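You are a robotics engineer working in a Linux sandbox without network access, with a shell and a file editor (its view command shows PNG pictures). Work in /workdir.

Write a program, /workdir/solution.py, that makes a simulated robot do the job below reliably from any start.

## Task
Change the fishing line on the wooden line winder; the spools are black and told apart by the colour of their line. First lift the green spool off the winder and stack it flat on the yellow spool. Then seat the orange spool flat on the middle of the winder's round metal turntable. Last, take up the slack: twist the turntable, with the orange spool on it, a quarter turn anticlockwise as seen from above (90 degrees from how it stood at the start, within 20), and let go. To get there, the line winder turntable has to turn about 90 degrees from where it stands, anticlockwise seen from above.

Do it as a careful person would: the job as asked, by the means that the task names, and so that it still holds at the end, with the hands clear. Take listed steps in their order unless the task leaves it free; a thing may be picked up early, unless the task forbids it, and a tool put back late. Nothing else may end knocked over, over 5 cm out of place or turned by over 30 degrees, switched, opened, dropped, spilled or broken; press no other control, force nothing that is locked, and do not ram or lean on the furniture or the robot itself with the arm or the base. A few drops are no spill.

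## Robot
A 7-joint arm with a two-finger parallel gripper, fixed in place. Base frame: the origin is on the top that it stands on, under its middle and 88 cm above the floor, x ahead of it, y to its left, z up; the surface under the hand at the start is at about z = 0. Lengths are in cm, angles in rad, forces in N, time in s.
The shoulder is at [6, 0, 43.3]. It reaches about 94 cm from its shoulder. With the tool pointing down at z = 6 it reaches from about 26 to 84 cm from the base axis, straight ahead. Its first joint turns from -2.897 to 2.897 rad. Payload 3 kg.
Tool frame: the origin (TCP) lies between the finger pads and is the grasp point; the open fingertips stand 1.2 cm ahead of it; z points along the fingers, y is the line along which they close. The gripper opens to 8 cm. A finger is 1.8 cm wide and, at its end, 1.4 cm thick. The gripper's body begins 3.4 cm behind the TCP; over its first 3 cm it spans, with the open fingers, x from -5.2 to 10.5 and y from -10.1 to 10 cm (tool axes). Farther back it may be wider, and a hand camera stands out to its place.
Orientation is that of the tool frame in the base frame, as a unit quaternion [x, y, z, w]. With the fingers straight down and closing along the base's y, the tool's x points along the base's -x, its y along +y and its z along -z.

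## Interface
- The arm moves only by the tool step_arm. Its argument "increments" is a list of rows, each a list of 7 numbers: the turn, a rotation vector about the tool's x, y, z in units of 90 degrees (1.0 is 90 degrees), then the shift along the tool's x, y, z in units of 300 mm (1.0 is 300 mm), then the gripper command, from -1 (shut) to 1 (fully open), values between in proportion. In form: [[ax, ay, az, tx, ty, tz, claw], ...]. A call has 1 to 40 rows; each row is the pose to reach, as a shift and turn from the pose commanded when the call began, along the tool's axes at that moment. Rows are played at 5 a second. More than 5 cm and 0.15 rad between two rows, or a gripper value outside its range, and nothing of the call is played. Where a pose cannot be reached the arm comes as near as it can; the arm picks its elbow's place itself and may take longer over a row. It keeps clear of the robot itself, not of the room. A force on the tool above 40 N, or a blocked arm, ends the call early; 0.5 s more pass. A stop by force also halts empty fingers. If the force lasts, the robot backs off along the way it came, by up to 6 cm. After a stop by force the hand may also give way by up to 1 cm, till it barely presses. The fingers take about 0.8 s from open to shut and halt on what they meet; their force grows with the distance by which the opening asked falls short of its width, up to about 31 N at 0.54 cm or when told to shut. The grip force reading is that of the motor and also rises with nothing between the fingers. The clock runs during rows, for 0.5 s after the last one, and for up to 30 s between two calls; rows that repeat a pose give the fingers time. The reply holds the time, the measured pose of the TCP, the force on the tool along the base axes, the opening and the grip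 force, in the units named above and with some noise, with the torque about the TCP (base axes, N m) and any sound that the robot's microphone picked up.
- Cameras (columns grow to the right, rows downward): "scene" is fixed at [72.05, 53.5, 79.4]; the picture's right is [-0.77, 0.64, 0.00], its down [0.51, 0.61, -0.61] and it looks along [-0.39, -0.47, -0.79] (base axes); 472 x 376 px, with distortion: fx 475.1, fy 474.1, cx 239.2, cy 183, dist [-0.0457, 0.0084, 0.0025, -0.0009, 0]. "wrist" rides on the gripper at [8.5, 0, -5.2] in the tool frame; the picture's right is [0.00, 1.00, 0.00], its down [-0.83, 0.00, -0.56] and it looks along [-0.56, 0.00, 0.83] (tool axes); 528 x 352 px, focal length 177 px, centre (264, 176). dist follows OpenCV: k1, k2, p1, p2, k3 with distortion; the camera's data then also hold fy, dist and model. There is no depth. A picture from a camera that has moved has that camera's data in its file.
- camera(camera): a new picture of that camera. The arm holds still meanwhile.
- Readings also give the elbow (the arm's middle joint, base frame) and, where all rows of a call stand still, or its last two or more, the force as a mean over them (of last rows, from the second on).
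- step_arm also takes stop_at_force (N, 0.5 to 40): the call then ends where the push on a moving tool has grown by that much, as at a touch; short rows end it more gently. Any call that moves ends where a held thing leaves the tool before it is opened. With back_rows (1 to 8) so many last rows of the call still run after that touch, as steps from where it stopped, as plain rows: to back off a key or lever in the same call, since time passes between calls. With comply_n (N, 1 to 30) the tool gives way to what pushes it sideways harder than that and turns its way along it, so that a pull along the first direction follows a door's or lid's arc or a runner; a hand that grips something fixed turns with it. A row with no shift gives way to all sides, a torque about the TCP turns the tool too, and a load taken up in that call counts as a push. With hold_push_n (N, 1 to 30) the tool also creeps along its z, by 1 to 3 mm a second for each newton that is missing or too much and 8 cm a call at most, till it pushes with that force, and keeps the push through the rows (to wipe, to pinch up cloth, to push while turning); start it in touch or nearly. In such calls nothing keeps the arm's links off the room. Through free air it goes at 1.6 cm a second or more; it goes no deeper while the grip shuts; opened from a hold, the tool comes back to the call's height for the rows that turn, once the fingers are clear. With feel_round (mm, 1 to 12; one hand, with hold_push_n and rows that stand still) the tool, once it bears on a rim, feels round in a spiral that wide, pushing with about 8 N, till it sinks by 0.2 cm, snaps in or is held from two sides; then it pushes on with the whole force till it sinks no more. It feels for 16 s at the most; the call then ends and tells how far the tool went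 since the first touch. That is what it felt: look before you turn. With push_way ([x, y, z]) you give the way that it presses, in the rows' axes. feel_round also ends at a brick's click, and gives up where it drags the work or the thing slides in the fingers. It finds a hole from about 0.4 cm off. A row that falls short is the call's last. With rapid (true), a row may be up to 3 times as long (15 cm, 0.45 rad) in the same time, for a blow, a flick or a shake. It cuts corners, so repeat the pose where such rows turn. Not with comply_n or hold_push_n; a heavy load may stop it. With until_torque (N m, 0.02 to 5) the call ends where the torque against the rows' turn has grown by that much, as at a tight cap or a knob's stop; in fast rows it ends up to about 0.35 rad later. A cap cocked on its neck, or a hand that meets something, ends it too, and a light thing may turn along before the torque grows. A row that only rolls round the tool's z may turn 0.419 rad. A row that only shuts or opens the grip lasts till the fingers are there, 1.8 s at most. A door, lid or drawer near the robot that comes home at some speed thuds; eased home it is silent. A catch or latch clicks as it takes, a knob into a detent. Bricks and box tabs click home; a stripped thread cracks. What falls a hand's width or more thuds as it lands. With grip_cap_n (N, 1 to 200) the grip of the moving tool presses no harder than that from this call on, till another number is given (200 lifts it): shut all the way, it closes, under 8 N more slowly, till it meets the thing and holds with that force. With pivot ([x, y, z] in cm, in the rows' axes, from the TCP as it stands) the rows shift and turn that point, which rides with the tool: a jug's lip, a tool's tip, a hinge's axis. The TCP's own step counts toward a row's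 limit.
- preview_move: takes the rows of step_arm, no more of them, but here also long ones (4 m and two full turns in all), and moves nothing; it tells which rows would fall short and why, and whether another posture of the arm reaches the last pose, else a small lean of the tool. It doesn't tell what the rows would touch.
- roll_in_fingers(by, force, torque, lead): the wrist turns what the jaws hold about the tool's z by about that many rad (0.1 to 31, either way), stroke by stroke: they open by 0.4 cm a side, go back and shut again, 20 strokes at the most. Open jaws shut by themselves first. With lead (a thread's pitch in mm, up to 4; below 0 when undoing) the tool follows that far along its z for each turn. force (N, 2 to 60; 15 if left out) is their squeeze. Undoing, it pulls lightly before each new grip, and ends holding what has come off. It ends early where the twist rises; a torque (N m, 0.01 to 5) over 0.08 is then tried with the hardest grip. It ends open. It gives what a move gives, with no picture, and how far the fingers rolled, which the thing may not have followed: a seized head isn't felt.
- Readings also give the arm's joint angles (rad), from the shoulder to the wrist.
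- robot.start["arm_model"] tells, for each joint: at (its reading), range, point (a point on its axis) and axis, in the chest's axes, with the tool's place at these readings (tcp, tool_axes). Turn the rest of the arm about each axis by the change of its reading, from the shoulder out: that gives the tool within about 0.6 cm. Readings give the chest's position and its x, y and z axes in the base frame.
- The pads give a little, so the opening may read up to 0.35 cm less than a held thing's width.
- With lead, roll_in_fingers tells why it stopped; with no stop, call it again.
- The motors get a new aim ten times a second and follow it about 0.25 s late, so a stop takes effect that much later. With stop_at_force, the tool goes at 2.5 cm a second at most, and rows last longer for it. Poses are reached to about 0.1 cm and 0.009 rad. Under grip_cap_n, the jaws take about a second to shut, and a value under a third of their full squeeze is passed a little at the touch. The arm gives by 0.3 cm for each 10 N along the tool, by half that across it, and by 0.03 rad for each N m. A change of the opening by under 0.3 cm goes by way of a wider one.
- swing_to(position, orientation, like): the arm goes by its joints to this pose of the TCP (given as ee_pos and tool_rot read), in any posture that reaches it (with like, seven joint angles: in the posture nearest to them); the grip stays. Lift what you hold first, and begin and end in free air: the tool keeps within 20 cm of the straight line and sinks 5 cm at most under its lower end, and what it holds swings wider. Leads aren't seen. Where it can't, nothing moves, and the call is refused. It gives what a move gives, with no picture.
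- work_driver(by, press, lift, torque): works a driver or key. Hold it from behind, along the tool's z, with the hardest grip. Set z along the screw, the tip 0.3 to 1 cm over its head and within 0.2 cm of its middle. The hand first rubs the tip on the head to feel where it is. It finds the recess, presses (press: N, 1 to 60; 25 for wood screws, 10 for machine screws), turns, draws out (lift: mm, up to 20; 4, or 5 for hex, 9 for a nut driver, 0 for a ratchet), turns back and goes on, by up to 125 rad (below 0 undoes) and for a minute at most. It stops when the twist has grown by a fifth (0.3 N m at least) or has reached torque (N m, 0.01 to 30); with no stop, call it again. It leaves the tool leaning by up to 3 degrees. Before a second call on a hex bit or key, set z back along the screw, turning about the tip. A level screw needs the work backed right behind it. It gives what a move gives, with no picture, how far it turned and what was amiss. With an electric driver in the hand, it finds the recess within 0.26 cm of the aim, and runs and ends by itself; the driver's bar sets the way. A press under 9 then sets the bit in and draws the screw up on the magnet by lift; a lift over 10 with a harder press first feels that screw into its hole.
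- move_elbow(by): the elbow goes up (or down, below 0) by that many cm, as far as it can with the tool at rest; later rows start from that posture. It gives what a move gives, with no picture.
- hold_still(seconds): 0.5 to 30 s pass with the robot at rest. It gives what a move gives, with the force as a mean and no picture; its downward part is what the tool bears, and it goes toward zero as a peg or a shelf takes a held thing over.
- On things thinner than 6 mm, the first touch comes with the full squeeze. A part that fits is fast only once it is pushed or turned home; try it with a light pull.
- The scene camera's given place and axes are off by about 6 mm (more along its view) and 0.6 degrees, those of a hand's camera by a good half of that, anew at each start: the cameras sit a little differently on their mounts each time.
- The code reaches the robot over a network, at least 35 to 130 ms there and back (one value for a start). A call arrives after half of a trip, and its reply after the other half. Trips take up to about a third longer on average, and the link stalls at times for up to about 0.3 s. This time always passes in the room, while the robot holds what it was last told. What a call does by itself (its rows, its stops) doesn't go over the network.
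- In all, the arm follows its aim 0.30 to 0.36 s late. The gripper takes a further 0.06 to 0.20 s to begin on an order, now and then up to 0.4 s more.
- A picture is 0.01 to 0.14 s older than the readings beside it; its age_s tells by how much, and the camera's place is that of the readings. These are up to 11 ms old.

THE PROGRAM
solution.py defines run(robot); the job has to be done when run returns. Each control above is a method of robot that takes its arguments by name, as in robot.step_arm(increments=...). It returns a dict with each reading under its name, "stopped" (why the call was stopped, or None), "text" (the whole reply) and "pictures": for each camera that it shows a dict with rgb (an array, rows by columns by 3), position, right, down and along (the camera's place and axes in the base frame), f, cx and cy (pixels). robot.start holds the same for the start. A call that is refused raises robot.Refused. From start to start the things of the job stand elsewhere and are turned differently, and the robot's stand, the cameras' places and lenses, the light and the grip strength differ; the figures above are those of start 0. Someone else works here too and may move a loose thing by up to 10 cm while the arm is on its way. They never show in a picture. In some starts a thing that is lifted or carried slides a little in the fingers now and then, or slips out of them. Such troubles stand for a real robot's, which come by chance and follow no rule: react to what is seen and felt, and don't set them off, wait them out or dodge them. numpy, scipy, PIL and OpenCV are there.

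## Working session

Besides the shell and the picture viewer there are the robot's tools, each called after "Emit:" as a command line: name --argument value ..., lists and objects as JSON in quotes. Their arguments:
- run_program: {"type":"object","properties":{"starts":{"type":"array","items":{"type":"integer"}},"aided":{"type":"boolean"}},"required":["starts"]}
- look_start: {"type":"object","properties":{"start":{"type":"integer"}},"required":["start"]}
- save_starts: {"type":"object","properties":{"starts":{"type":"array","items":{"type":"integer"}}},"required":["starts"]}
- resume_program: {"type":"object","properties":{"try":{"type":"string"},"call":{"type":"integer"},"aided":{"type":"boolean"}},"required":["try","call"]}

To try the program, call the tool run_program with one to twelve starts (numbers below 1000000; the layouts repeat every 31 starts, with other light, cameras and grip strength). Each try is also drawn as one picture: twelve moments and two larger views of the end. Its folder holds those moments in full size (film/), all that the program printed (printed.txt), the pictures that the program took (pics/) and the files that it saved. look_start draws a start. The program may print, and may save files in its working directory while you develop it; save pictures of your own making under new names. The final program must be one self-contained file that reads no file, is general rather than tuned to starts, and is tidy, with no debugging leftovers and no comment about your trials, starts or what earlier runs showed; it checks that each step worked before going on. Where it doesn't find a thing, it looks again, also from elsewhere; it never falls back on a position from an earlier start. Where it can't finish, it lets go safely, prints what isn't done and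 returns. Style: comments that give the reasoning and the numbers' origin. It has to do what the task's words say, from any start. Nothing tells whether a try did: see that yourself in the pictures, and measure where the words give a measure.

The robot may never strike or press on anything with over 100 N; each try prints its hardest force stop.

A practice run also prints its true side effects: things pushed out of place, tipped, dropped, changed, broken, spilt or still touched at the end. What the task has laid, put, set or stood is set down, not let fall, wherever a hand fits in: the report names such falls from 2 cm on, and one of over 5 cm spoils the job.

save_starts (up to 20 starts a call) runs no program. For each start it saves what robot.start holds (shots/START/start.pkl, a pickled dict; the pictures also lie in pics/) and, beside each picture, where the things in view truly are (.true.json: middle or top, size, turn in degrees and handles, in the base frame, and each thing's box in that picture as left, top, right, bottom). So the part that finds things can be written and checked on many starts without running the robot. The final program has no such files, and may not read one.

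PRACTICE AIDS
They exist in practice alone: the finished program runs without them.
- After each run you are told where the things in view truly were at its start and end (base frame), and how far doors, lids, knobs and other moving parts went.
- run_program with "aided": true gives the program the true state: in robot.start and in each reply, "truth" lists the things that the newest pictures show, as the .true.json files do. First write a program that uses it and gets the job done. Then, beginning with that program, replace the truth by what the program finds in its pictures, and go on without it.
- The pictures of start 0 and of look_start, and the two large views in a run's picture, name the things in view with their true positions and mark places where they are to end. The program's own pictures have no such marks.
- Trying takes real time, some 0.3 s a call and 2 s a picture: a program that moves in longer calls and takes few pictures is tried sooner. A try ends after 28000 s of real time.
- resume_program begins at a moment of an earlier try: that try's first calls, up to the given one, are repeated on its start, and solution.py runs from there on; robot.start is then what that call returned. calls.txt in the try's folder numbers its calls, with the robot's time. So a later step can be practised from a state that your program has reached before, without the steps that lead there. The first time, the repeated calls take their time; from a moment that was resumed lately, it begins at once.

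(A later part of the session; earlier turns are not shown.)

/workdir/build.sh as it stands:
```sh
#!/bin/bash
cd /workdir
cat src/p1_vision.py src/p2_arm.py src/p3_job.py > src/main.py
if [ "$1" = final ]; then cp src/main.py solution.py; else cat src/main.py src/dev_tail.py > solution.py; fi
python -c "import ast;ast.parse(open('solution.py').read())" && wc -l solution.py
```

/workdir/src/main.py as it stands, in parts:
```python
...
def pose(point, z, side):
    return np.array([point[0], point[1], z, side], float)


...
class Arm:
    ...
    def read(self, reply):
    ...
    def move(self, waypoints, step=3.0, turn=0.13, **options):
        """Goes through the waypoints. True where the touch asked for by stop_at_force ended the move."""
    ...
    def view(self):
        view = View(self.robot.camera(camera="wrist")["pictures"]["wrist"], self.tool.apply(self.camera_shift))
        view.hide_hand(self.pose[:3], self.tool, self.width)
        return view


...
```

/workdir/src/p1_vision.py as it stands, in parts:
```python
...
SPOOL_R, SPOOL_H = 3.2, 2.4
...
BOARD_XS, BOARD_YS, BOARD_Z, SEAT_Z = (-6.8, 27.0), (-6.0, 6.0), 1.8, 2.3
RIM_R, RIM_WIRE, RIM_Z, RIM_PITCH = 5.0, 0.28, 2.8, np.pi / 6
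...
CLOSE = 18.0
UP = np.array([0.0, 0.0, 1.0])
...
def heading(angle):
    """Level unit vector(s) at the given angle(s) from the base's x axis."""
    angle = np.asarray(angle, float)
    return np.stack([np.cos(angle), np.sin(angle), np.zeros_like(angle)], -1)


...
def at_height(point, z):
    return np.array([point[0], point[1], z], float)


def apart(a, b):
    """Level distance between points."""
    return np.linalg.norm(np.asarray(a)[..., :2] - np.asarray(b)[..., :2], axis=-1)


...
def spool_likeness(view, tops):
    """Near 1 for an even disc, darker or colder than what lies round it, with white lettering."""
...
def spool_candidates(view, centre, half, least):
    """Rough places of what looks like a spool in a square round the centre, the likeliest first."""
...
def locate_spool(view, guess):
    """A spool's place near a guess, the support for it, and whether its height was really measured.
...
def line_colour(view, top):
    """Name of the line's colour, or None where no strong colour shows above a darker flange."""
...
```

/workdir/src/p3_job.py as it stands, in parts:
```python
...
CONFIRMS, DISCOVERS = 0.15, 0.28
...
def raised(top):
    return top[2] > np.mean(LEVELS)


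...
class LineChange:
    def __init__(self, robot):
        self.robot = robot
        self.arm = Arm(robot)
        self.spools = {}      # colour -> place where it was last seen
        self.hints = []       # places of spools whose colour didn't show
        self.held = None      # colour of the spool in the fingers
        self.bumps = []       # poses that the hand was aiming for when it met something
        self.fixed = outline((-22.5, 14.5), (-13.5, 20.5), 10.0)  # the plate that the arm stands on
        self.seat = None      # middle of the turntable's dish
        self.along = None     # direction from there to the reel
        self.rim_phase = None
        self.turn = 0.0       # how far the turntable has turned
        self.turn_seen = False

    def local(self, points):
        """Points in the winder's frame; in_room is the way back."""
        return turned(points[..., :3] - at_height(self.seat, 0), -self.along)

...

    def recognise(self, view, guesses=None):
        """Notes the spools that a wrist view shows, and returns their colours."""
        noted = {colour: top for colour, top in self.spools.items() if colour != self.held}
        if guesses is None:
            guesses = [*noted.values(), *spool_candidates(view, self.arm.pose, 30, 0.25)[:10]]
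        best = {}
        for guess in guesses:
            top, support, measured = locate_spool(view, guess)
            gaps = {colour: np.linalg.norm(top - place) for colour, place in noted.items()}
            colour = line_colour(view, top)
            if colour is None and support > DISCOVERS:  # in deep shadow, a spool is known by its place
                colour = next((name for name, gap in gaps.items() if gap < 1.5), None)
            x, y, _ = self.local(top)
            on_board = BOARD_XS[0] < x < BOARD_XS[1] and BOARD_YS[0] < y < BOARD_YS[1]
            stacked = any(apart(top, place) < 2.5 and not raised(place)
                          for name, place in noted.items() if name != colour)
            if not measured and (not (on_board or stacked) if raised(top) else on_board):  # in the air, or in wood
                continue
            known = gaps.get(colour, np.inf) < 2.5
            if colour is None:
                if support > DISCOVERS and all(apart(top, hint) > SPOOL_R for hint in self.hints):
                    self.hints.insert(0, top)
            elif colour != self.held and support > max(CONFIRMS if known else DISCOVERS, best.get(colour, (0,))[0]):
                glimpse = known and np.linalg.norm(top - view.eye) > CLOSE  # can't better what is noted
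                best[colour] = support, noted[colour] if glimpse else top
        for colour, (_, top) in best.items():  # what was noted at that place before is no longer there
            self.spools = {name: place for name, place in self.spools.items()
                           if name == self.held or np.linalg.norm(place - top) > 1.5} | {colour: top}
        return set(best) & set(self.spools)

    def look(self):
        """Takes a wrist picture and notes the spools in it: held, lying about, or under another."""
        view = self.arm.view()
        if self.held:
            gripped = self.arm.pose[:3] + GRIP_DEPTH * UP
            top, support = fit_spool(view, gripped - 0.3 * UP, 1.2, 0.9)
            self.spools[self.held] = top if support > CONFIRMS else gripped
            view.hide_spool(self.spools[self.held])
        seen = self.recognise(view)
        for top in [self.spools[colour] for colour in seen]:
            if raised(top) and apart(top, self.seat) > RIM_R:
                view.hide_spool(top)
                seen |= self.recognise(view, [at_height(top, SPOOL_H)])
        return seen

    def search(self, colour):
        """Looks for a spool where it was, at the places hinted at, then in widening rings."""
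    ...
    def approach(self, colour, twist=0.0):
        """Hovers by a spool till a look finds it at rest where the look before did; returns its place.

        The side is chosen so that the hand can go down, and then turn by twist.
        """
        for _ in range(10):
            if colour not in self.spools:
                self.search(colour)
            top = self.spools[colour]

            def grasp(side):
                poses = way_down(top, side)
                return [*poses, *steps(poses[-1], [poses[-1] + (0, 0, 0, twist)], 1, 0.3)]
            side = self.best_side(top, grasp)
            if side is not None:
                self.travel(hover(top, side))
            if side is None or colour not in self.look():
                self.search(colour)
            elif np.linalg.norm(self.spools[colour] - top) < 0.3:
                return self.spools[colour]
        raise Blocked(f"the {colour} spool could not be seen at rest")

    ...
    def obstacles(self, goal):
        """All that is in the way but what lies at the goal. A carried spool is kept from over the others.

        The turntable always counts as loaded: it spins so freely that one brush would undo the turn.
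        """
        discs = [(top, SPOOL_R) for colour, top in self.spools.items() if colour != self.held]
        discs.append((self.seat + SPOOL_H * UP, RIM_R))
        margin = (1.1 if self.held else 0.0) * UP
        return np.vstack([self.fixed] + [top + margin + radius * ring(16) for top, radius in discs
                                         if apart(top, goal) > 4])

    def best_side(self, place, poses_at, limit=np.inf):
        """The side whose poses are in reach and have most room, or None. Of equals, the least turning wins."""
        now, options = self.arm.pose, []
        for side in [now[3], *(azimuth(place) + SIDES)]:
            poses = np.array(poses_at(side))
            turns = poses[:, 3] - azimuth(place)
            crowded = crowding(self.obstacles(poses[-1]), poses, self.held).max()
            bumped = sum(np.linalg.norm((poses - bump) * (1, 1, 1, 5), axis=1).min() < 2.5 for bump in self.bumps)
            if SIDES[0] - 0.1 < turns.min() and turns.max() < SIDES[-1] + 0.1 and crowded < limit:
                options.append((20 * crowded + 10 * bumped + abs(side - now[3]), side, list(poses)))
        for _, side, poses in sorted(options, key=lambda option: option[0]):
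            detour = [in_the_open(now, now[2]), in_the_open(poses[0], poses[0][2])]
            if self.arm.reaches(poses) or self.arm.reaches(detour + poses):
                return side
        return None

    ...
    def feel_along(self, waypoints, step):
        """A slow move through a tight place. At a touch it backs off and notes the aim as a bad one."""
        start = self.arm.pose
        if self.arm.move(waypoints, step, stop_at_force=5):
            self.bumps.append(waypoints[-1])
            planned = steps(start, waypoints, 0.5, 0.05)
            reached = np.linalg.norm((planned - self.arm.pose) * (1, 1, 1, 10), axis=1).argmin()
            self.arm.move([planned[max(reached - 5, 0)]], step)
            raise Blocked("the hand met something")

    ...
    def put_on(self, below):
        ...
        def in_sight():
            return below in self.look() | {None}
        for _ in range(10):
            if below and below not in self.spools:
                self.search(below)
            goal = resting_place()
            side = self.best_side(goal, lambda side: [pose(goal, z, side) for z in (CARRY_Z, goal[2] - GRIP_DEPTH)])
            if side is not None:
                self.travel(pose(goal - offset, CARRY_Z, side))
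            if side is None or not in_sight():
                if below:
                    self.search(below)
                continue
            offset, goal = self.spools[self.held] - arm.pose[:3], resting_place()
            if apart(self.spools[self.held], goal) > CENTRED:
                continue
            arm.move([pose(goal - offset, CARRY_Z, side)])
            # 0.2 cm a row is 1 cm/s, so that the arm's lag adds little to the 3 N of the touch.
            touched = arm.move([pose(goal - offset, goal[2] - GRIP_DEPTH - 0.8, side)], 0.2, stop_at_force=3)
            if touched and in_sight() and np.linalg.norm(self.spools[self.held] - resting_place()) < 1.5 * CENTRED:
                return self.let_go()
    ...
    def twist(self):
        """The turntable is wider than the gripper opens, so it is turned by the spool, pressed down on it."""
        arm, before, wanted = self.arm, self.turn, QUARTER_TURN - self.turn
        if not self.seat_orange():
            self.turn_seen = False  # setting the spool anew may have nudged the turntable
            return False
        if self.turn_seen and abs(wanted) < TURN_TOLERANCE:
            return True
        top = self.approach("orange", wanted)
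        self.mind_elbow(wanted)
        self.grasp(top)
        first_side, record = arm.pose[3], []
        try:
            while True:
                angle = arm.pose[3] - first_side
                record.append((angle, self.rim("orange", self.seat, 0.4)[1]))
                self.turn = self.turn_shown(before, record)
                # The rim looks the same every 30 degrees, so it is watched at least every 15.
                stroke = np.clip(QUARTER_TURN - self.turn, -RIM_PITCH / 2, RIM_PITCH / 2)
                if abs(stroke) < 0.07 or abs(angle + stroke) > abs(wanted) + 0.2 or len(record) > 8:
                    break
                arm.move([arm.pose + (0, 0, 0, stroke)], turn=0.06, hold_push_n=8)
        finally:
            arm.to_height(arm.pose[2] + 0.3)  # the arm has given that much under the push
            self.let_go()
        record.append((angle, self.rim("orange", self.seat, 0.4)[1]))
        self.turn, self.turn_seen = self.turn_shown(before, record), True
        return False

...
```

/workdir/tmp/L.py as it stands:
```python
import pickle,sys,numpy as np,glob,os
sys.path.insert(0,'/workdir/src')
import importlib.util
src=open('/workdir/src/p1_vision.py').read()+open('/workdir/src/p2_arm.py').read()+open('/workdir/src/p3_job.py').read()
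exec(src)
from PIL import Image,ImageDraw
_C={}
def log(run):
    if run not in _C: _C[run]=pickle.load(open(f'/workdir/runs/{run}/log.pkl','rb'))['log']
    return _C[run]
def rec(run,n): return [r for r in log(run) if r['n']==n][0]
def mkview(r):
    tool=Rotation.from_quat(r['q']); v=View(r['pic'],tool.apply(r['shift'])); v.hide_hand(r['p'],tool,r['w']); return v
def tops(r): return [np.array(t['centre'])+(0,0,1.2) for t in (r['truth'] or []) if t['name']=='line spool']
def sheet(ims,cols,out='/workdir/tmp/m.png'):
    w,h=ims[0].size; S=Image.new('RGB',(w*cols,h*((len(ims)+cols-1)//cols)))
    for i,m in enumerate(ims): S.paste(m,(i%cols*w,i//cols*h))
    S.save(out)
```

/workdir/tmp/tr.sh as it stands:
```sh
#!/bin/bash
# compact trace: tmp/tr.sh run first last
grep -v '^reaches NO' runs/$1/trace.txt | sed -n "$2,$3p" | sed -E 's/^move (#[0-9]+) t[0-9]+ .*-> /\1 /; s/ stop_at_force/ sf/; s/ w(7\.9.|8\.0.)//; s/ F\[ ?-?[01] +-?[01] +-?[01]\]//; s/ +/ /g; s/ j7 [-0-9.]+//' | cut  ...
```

```bash
cd /workdir; python - <<'EOF'
p='src/p3_job.py'; s=open(p).read()
def rep(old,new):
    global s
    assert s.count(old)==1,(s.count(old),old); s=s.replace(old,new)
rep('''            if colour is None and support > DISCOVERS:  # in deep shadow, a spool is known by its place
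''','''            # An empty place gives a likeness of 0.3 at most, and as much support.
            certain = spool_likeness(view, top) > 0.4 or support > 0.34
            if colour is None and certain:  # in deep shadow, a spool is known by its place
''')
rep('''                if support > DISCOVERS and all(apart(top, hint) > SPOOL_R for hint in self.hints):
''','''                if certain and all(apart(top, hint) > SPOOL_R for hint in self.hints):
''')
rep('''        self.bumps = []       # poses that the hand was aiming for when it met something
''','''        self.bad_poses = []   # where the hand met something, or didn't see what it came for
''')
rep('''            bumped = sum(np.linalg.norm((poses - bump) * (1, 1, 1, 5), axis=1).min() < 2.5 for bump in self.bumps)
''','''            failed = sum(np.linalg.norm((poses - bad) * (1, 1, 1, 5), axis=1).min() < 2.5 for bad in self.bad_poses)
''')
rep("20 * crowded + 10 * bumped","20 * crowded + 10 * failed")
rep("self.bumps.append(waypoints[-1])","self.bad_poses.append(waypoints[-1])")
rep('''            if side is None or colour not in self.look():
                self.search(colour)
''','''            if side is None or colour not in self.look():
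                self.bad_poses.append(self.arm.pose)
                self.search(colour)
''')
rep('''            if side is None or not in_sight():
                if below:
''','''            if side is None or not in_sight():
                self.bad_poses.append(arm.pose)
                if below:
''')
rep('''        """All that is in the way but what lies at the goal. A carried spool is kept from over the others.

        The turntable always counts as loaded: it spins so freely that one brush would undo the turn.
        """
        discs = [(top, SPOOL_R) for colour, top in self.spools.items() if colour != self.held]
        discs.append((self.seat + SPOOL_H * UP, RIM_R))
''','''        """All that is in the way but what lies at the goal. A carried spool is kept from over the others."""
        discs = [(top, SPOOL_R) for colour, top in self.spools.items() if colour != self.held]
        if not self.held:  # the turntable spins so freely that one brush would undo the turn
            discs.append((self.seat + SPOOL_H * UP, RIM_R))
''')
rep('''        first_side, record = arm.pose[3], []
''','''        first_side, record = arm.pose[3], []
        ahead = (top - arm.pose[:3]) @ heading(first_side)  # the fingers centre the spool only between them
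''')
rep('''                arm.move([arm.pose + (0, 0, 0, stroke)], turn=0.06, hold_push_n=8)
''','''                side = arm.pose[3] + stroke
                arm.move([pose(self.seat - ahead * heading(side), arm.pose[2], side)], turn=0.06, hold_push_n=8)
''')
open(p,'w').write(s)
EOF
./build.sh; python - <<'EOF'
exec(open('/workdir/tmp/L.py').read())
r=rec('021_start5',47); v=mkview(r); print(spool_likeness(v,np.array([64.35,13.47,4.7])))
EOF
tmp/tr.sh 021_start2 22 120 170
```

```text
1089 solution.py
0.8448732691196104
measure_turntable True seat [64.48 13.63 2.3 ] phase 15 shift [0.03 0.34 0.27]
lean_to 17.0 -> 16.2 W-30
#48 (64.1 11.4 8.0 263) L10 W-25 j5 0.7 
look #49 green[64.3 13.5 4.7] e[ 0. 0.1 -0. ] orange[56.6 39.13 2.4 ] e[0. 0.33 0. ] yellow[35.06 20.71 2.4 ] e[-0.54 0.11 0. ]
#50 (64.4 13.6 4.3 263) L10 W-25 j5 0.7 sf
set_grip -1 w6.23
#52 (64.3 13.6 6.6 263) w6.23 L9 W-25 j5 0.7 step
#55 (55.4 24.3 6.6 262) w6.23 L10 W-33 j5 0.7 sf
#57 (35.1 20.6 6.7 263) w6.23 L4 W-32 j5 1.1 
look #58 yellow[35.55 20.58 2.4 ] e[-0.05 -0.02 0. ] green[35.05 20.56 7.07] e[0.05 0.06 0.07]
#61 (35.5 20.6 6.5 263) w6.23 L4 W-32 j5 1.1 
look #62 yellow[35.48 20.6 2.4 ] e[-0.12 -0. 0. ] green[35.49 20.56 6.97] e[-0.01 0.06 0.07]
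#63 (35.5 20.7 6.6 263) w6.23 L4 W-32 j5 1.1 
#64 (35.6 20.7 4.5 263) w6.23 L2 W-29 j5 1.2 TOUCH sf
look #65 yellow[35.59 20.55 2.4 ] e[-0.01 -0.05 0. ] green[35.62 20.6 4.93] e[0.02 0.1 0.13]
set_grip 1
#67 (35.5 20.7 8.1 263) L5 W-33 j5 1.1 step
stack_green False
#70 (35.4 18.6 8.0 263) L4 W-31 j5 1.1 
look #71 yellow[35.45 20.04 3.48] e[-0.15 -0.56 1.08]
#75 (55.2 24.3 15.0 102) L12 W-37 j5 0.8 
#77 (62.9 17.4 15.1 102) L13 W-32 j5 0.8 
look #78 yellow[35.45 20.04 3.48] e[-0.15 -0.56 1.08]
#81 (55.3 24.2 15.0 102) L12 W-37 j5 0.8 
#83 (56.6 33.5 14.9 118) L11 W-37 j5 0.7 
look #84 orange[56.6 39.13 2.4 ] e[0. 0.33 0. ] yellow[35.45 20.04 3.48] e[-0.15 -0.56 1.08]
#87 (55.2 24.2 15.0 118) L11 W-35 j5 0.7 
#89 (60.6 20.9 15.0 118) L11 W-32 j5 0.7 
look #90 
#93 (55.2 24.1 15.0 118) L11 W-36 j5 0.7 
#95 (50.8 41.8 15.0 128) L10 W-41 j5 0.6 
look #96 orange[56.6 39.13 2.4 ] e[0. 0.33 0. ] yellow[35.45 20.04 3.48] e[-0.15 -0.56 1.08]
#99 (40.3 41.5 15.1 135) L9 W-43 j5 0.6 
look #100 orange[56.6 39.13 2.4 ] e[0. 0.33 0. ] yellow[35.45 20.04 3.48] e[-0.15 -0.56 1.08]
#103 (35.4 32.7 15.0 135) L8 W-41 j5 0.7 
look #104 green[35.7 20.49 4.7 ] e[ 0.2 -0.11 -0.1 ] orange[56.6 39.13 2.4 ] e[0. 0.33 0. ] yellow[35.75 20.56 2.4 ] e[ 0.15 -0.04 0. ]
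search green
#107 (34.4 21.8 8.1 134) L7 W-36 j5 1.2 
look #108 green[35.7 20.58 4.7 ] e[ 0.2 -0.02 -0.1 ] orange[56.6 39.13 2.4 ] e[0. 0.33 0. ] yellow[35.64 20.65 2.4 ] e[0.04 0.05 0. ]
stack_green True
#111 (54.7 40.2 7.9 147) L9 W-39 j5 0.6 
look #112 orange[56.78 38.91 2.4 ] e[0.18 0.11 0. ]
#113 (56.9 38.9 2.0 147) L9 W-36 j5 0.7 sf
set_grip -1 w6.20
#115 (56.9 38.9 6.7 147) w6.20 L9 W-37 j5 0.6 step
move [[[55.3, 24.2, 6.6, 3.9]], 2.0] raised Slipped()
seat_orange [] raised Slipped()
set_grip 1
#120 (56.4 34.8 8.1 168) L8 W-34 j5 0.6 step
#123 (54.5 35.1 8.0 168) L8 W-35 j5 0.6 
look #124 orange[57.1 35.51 2.4 ] e[0.2 0.11 0. ]
#127 (55.2 35.9 8.0 168) L8 W-35 j5 0.6 
look #128 orange[57.01 35.53 2.4 ] e[0.11 0.13 0. ]
#129 (57.0 35.5 2.0 168) L7 W-34 j5 0.6 sf
set_grip -1 w6.21
#131 (57.0 35.6 6.6 168) w6.21 L8 W-34 j5 0.5 step
#134 (55.3 24.2 6.6 222) w6.15 L4 W-27 j5 0.3 
#136 (64.5 13.7 6.6 223) w6.15 L4 W-20 j5 0.3 
look #137 orange[64.32 13.63 7.16] e[-0.08 0.03 0.26]
#138 (64.6 13.7 6.6 223) w6.15 L4 W-20 j5 0.3 
#139 (64.7 13.7 4.3 223) w6.15 L4 W-20 j5 0.3 TOUCH sf
look #140 orange[64.56 13.61 4.83] e[-0.04 -0.09 0.13]
set_grip 1
#142 (64.7 13.7 8.0 223) L4 W-20 j5 0.3 step
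seat_orange False
lean_to 10.1 -> 9.0 W-25
#146 (64.3 11.6 8.0 263) L7 W-22 j5 0.5 
look #147 orange[64.62 13.8 4.7 ] e[ 0.02 0.1 -0. ] yellow[35.64 20.65 2.4 ] e[0.04 0.05 0. ]
seat_orange True
#150 (64.4 11.8 8.0 263) L7 W-22 j5 0.5 
look #151 orange[64.59 13.8 4.7 ] e[-0.01 0.1 -0. ] yellow[35.64 20.65 2.4 ] e[0.04 0.05 0. ]
seat_orange True
#154 (62.6 13.6 7.9 183) L10 W-26 j5 0.7 
look #155 orange[64.68 13.8 4.7 ] e[ 0.08 0.1 -0. ]
lean_to 14.1 -> 13.2 W-29
#157 (64.6 13.9 4.3 183) L13 W-28 j5 0.9 sf
set_grip -1 w6.19
turn_shown hand 0 est -1 peak -2 contrast 0.10
#160 (64.7 13.9 4.3 198) w6.19 F[0 2 6] L12 W-27 j5 0.8 turn hold_push_n
turn_shown hand 15 est 13 peak -3 contrast 0.08
#162 (64.8 13.9 4.3 213) w6.19 F[0 1 9] L11 W-26 j5 0.8 turn hold_push_n
turn_shown hand 30 est 26 peak -4 contrast 0.11
#164 (64.7 13.9 4.3 228) w6.19 F[-2 0 8] L10 W-25 j5 0.7 turn hold_push_n
turn_shown hand 45 est 40 peak -4 contrast 0.07
#166 (64.7 13.9 4.3 243) w6.19 F[-2 2 8] L8 W-24 j5 0.6 turn hold_push_n
turn_shown hand 60 est 54 peak -6 contrast 0.09
#168 (64.8 13.9 4.3 258) w6.19 F[-2 2 9] L7 W-23 j5 0.6 turn hold_push_n
turn_shown hand 75 est 68 peak -7 contrast 0.09
#170 (64.8 13.9 4.3 273) w6.19 F[-1 0 6] L6 W-22 j5 0.5 turn hold_push_n
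turn_shown hand 90 est 83 peak -6 contrast 0.08
#172 (64.7 13.9 4.3 280) w6.19 F[-2 1 8] L6 W-21 j5 0.4 turn hold_push_n
turn_shown hand 97 est 89 peak -6 contrast 0.08
#174 (64.7 13.8 4.3 280) w6.19 F[0 2 2] L6 W-21 j5 0.4 
set_grip 1
#176 (64.7 13.9 8.1 280) L6 W-22 j5 0.4 step
turn_shown hand 97 est 90 peak -5 contrast 0.08
twist False
#180 (64.5 11.8 8.0 263) L6 W-22 j5 0.5 
look #181 orange[64.71 13.98 4.7 ] e[ 0.01 0.18 -0. ] yellow[35.64 20.65 2.4 ] e[0.04 0.05 0. ]
```

```bash
cd /workdir; cat > tmp/t.py <<'EOF'
exec(open('/workdir/tmp/L.py').read())
r=rec('021_start2',71); print([t for t in r['truth'] if t['name']=='line spool']); print(r['spools'])
v=mkview(r)
for g in [*r['spools'].values(), *spool_candidates(v,r['p'],30,0.25)[:10]]:
    top,s,m=locate_spool(v,g); print(np.round(g,1),np.round(top,2),round(s,2),m,line_colour(v,top),round(float(spool_likeness(v,top)),2))
im=Image.fromarray(r['pic']['rgb']).crop((164,120,364,320)).resize((600,600),Image.LANCZOS)
sheet([im,Image.fromarray(np.uint8(255*(np.array(im)/255.)**0.45))],2)
EOF
python tmp/t.py
```

```text
[{'name': 'line spool', 'centre': [35.5, 20.6, 3.6], 'size': [6.4, 6.4, 2.4], 'yaw': 135.0, 'tilt': 0, 'foot_top_z': [2.4, 4.8]}, {'name': 'line spool', 'centre': [35.6, 20.6, 1.2], 'size': [6.4, 6.4, 2.4], 'yaw': 86.0, 'tilt': 0, 'foot_top_z': [0.0, 2.4]}, {'name': 'line spool', 'centre': [56.6, 38.8, 1.2], 'size': [6.4, 6.4, 2.4], 'yaw': 97.0, 'tilt': 0, 'foot_top_z': [0.0, 2.4]}]
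{'orange': array([56.60222222, 39.13222222,  2.4       ]), 'green': array([35.62264408, 20.59639598,  4.92888889]), 'yellow': array([35.59111111, 20.55444444,  2.4       ])}
[56.6 39.1  2.4] [55.56 40.18  2.4 ] 0.02 False None 0.1
[35.6 20.6  4.9] [35.57 20.85  4.7 ] 0.33 True green 0.71
[35.6 20.6  2.4] [35.53 20.62  2.4 ] 0.21 True yellow 0.24
[35.4 21.1  4.7] [35.56 20.84  4.7 ] 0.33 True green 0.73
[35.4 21.1  2.4] [35.45 20.04  3.48] 0.22 True yellow 0.06
[29.4 44.1  2.4] [30.51 45.65  2.4 ] 0.01 False None -0.02
[59.4 30.6  4.7] [59.44 29.28  4.7 ] -0.04 False None -0.94
[16.4 34.6  2.4] [15.07 34.37  2.4 ] -0.06 False None -0.28
```

View /workdir/tmp/m.png

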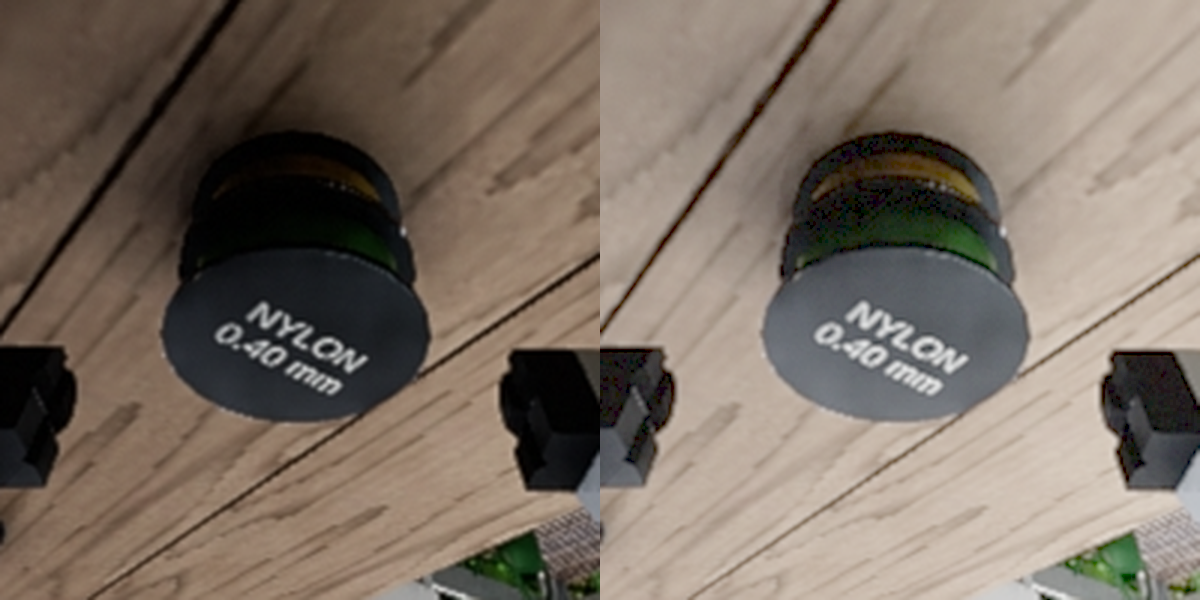

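```bash
cd /workdir; python - <<'EOF'
p='src/p3_job.py'; s=open(p).read()
a=s.index('    def recognise(self, view'); b=s.index('    def look(self):')
s=s[:a]+'''    def recognise(self, view, guesses=None):
        """Notes the spools that a wrist view shows, and returns their colours."""
        noted = {colour: top for colour, top in self.spools.items() if colour != self.held}
        if guesses is None:
            guesses = [*noted.values(), *spool_candidates(view, self.arm.pose, 30, 0.25)[:10]]
        fits = []
        for guess in guesses:
            top, support, measured = locate_spool(view, guess)
            # An empty place gives a likeness of 0.3 at most, and as much support.
            fits.append((spool_likeness(view, top) > 0.4 or support > 0.34, support, measured, top))
        found = {}
        for certain, support, measured, top in sorted(fits, key=lambda fit: fit[:2], reverse=True):
            gaps = {name: np.linalg.norm(top - place) for name, place in noted.items()}
            colour = line_colour(view, top)
            if colour is None and certain:  # in deep shadow, a spool is known by its place
                colour = next((name for name, gap in gaps.items() if gap < 1.5), None)
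            if any(np.linalg.norm(top - other) < 2 for other in found.values()) or not (measured or self.rests(top, colour)):
                continue
            known = gaps.get(colour, np.inf) < 2.5
            if colour is None:
                if certain and all(apart(top, hint) > SPOOL_R for hint in self.hints):
                    self.hints.insert(0, top)
            elif colour != self.held and colour not in found and support > (CONFIRMS if known else DISCOVERS):
                glimpse = known and np.linalg.norm(top - view.eye) > CLOSE  # can't better what is noted
                found[colour] = noted[colour] if glimpse else top
        # What was noted at those places before is no longer there.
        self.spools = {name: place for name, place in self.spools.items() if name == self.held
                       or all(np.linalg.norm(place - top) > 1.5 for top in found.values())} | found
        return set(found)

    def rests(self, top, colour):
        """Whether a spool could lie flat there: not in the air, and not sunk into the winder's board."""
        x, y, _ = self.local(top)
        if BOARD_XS[0] < x < BOARD_XS[1] and BOARD_YS[0] < y < BOARD_YS[1]:
            return raised(top)
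        return not raised(top) or any(apart(top, place) < 2.5 and not raised(place)
                                      for name, place in self.spools.items() if name not in (colour, self.held))

'''+s[b:]
s=s.replace('''            if any(np.linalg.norm(top - other) < 2 for other in found.values()) or not (measured or self.rests(top, colour)):
                continue
''','''            taken = any(np.linalg.norm(top - other) < 2 for other in found.values())
            if taken or not (measured or self.rests(top, colour)):
                continue
''')
open(p,'w').write(s)
EOF
./build.sh; cat > tmp/replay.py <<'EOF'
exec(open('/workdir/tmp/L.py').read())
import multiprocessing as mp,re,types
def one(run):
    out=[]; along=np.radians(float(re.search(r'along (-?\d+)',open(f'/workdir/runs/{run}/trace.txt').read()).group(1)))
    for r in log(run):
        if r['cam']!='wrist' or not r['tag'].startswith('look') or r['seat'] is None: continue
        j=LineChange.__new__(LineChange); j.spools=dict(r['spools']); j.hints=[]; j.held=r['held']; j.seat=r['seat']; j.along=along
        j.arm=types.SimpleNamespace(view=lambda:mkview(r),pose=np.r_[r['p'],r['side']])
        seen=j.look(); T=tops(r); eye=mkview(r).eye; notes=[]
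        for c in seen:
            if not T: continue
            t=min(T,key=lambda t:np.linalg.norm(t-j.spools[c])); e=np.linalg.norm(t-j.spools[c]); d=np.linalg.norm(t-eye)
            changed=c not in r['spools'] or np.linalg.norm(j.spools[c]-r['spools'][c])>1e-6
            if changed and e>(0.55 if d<16 else 1.5): notes.append('ERR %s %s e%.1f d%.0f'%(c,np.round(j.spools[c],1),e,d))
            for o,pl in r['spools'].items():
                if o!=c and o!=r['held'] and np.linalg.norm(pl-j.spools[c])<1.5: notes.append('SWAP %s->%s'%(o,c))
        for t in T:
            if apart(t,r['p'])<3 and r['p'][2]<9 and not (r['held'] and abs(t[2]-r['p'][2])<1.2) and not any(np.linalg.norm(j.spools[c]-t)<1.5 for c in seen): notes.append('MISS %s'%np.round(t,1))
        out.append((run,r['n'],r['tag'],r['held'],notes))
    _C.clear(); return out
runs=[p.split('/')[-2] for pat in sys.argv[1:] for p in sorted(glob.glob(f'/workdir/runs/{pat}/log.pkl'))]
with mp.Pool(2) as P: R=sum(P.map(one,runs),[])
print(len(R),'looks')
for x in R:
    if x[4]: print(*x)
EOF
time python tmp/replay.py '02*' | head -70
```

```text
1096 solution.pymultiprocessing.pool.RemoteTraceback: 
"""
Traceback (most recent call last):
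  File "/workdir/tmp/replay.py", line 12, in one
    t=min(T,key=lambda t:np.linalg.norm(t-j.spools[c])); e=np.linalg.norm(t-j.spools[c]); d=np.linalg.norm(t-eye)
  File "/workdir/tmp/replay.py", line 12, in <lambda>
    t=min(T,key=lambda t:np.linalg.norm(t-j.spools[c])); e=np.linalg.norm(t-j.spools[c]); d=np.linalg.norm(t-eye)
                                          ~~~~~~~~^^^
KeyError: 'green'
"""

The above exception was the direct cause of the following exception:

Traceback (most recent call last):
  File "/workdir/tmp/replay.py", line 22, in <module>
    with mp.Pool(2) as P: R=sum(P.map(one,runs),[])
                                ~~~~~^^^^^^^^^^
KeyError: 'green'

real	0m59.334s
user	1m20.807s
sys	0m16.125s
```

```bash
cd /workdir; sed -i 's/            if not T: continue/            if c not in j.spools: notes.append("GONE %s %s"%(c,{k:np.round(v,1) for k,v in j.spools.items()})); continue\n            if not T: continue/; s/for c in seen): notes/for c in seen if c in j.spools): notes/' tmp/replay.py; time python tmp/replay.py '02*' | cut -c1-220 | head -70
```

```text
331 looks
020_start2 183 look/approach None ['MISS [54.  41.5  2.4]']
020_start45 172 look/approach None ['MISS [25.2 -5.   2.4]']
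021_start2 84 look/search None ["GONE green {'orange': array([56.6, 39.1,  2.4]), 'yellow': array([35.4, 20. ,  3.5])}"]
021_start2 96 look/search None ["GONE green {'orange': array([56.6, 39.1,  2.4]), 'yellow': array([35.4, 20. ,  3.5])}"]
021_start2 100 look/search None ["GONE green {'orange': array([56.6, 39.1,  2.4]), 'yellow': array([35.4, 20. ,  3.5])}"]
021_start2 104 look/search None ['SWAP yellow->green']
real	0m57.230s
user	1m23.577s
sys	0m16.707s
```

```bash
cd /workdir; python - <<'EOF'
p='src/p3_job.py'; s=open(p).read()
old='''                seen |= self.recognise(view, [at_height(top, SPOOL_H)])
        return seen
'''
assert old in s
s=s.replace(old,old.replace('return seen','return seen & set(self.spools)'))
open(p,'w').write(s)
EOF
./build.sh; cat > tmp/t.py <<'EOF'
exec(open('/workdir/tmp/L.py').read())
ims=[]
for run,n in (('020_start2',183),('020_start45',172)):
    r=rec(run,n); print(tops(r), r['spools'], r['p'])
    v=mkview(r)
    for g in [*r['spools'].values(), *spool_candidates(v,r['p'],30,0.25)[:4]]:
        top,s,m=locate_spool(v,g); print(np.round(g,1),np.round(top,2),round(s,2),m,line_colour(v,top),round(float(spool_likeness(v,top)),2))
    ims.append(Image.fromarray(np.uint8(255*(r['pic']['rgb']/255.)**0.6)).resize((660,440),Image.LANCZOS))
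sheet(ims,2)
EOF
python tmp/t.py
```

```text
1096 solution.py
[array([54. , 41.5,  2.4]), array([35.6, 20.6,  2.4]), array([63.8, 12.2,  4.7])] {'orange': array([63.61111111, 12.06444444,  4.7       ]), 'green': array([53.97, 43.23,  2.4 ])} [55.26 41.82  8.02]
[63.6 12.1  4.7] [61.94 10.4   4.7 ] 0.0 False None 0.1
[54.  43.2  2.4] [53.93 41.46  2.4 ] 0.4 True None 0.91
[53.8 41.3  2.4] [53.94 41.41  2.4 ] 0.4 True None 0.91
[41.8 55.8  4.7] [40.38 56.58  4.7 ] 0.03 False None -0.03
[37.8 61.3  2.4] [36.16 59.7   2.4 ] 0.11 False None -0.24
[46.3 68.3  2.4] [44.9  67.34  2.4 ] 0.03 False None -0.61
[array([25.1, -4.8,  4.8]), array([25.2, -5. ,  2.4]), array([ 50. , -36. ,   4.7])] {'orange': array([ 50.04625671, -35.9421897 ,   4.7       ]), 'green': array([25.31657471, -4.60074579,  4.7       ]), 'yellow': array([25.2054636 , -4.97852356,  2.4       ])} [24.13 -6.05  8.  ]
[ 50.  -35.9   4.7] [ 48.38 -37.61   4.7 ] 0.0 False None 0.1
[25.3 -4.6  4.7] [25.29 -4.58  4.7 ] 0.33 True green 0.52
[25.2 -5.   2.4] [24.87 -5.33  1.23] 0.08 True None -0.49
[25.6 -4.6  4.7] [25.29 -4.59  4.7 ] 0.33 True green 0.53
[30.6  9.   4.7] [29.19  9.82  4.7 ] 0.01 False None -0.0
[25.1 -5.   2.4] [24.88 -5.15  3.09] 0.11 True None -0.14
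```

View /workdir/tmp/m.png

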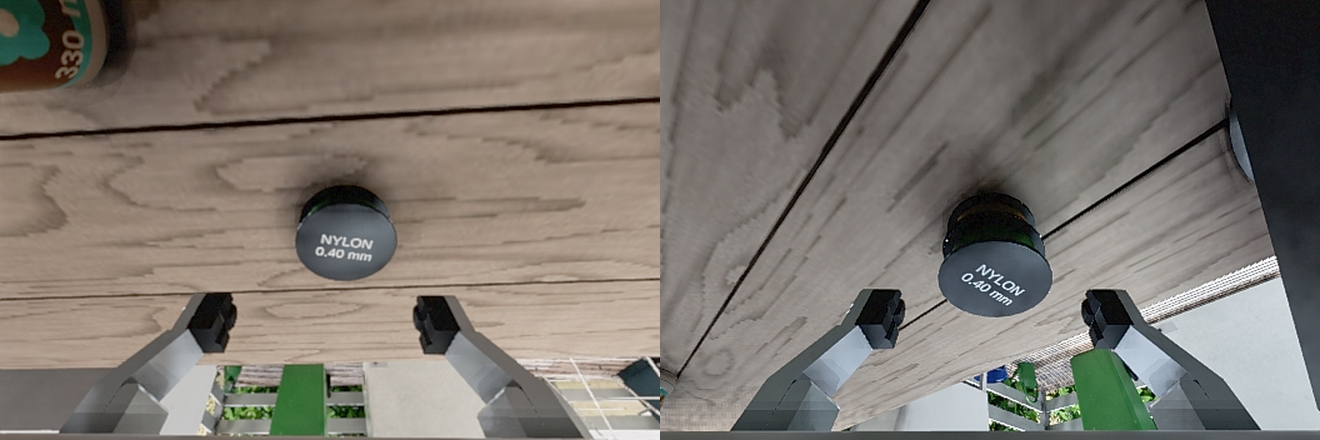

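```bash
cd /workdir; sed -i 's/for name, gap in gaps.items() if gap < 1.5), None)/for name, gap in gaps.items() if gap < 2), None)/' src/p3_job.py; ./build.sh
```

```text
1096 solution.py
```

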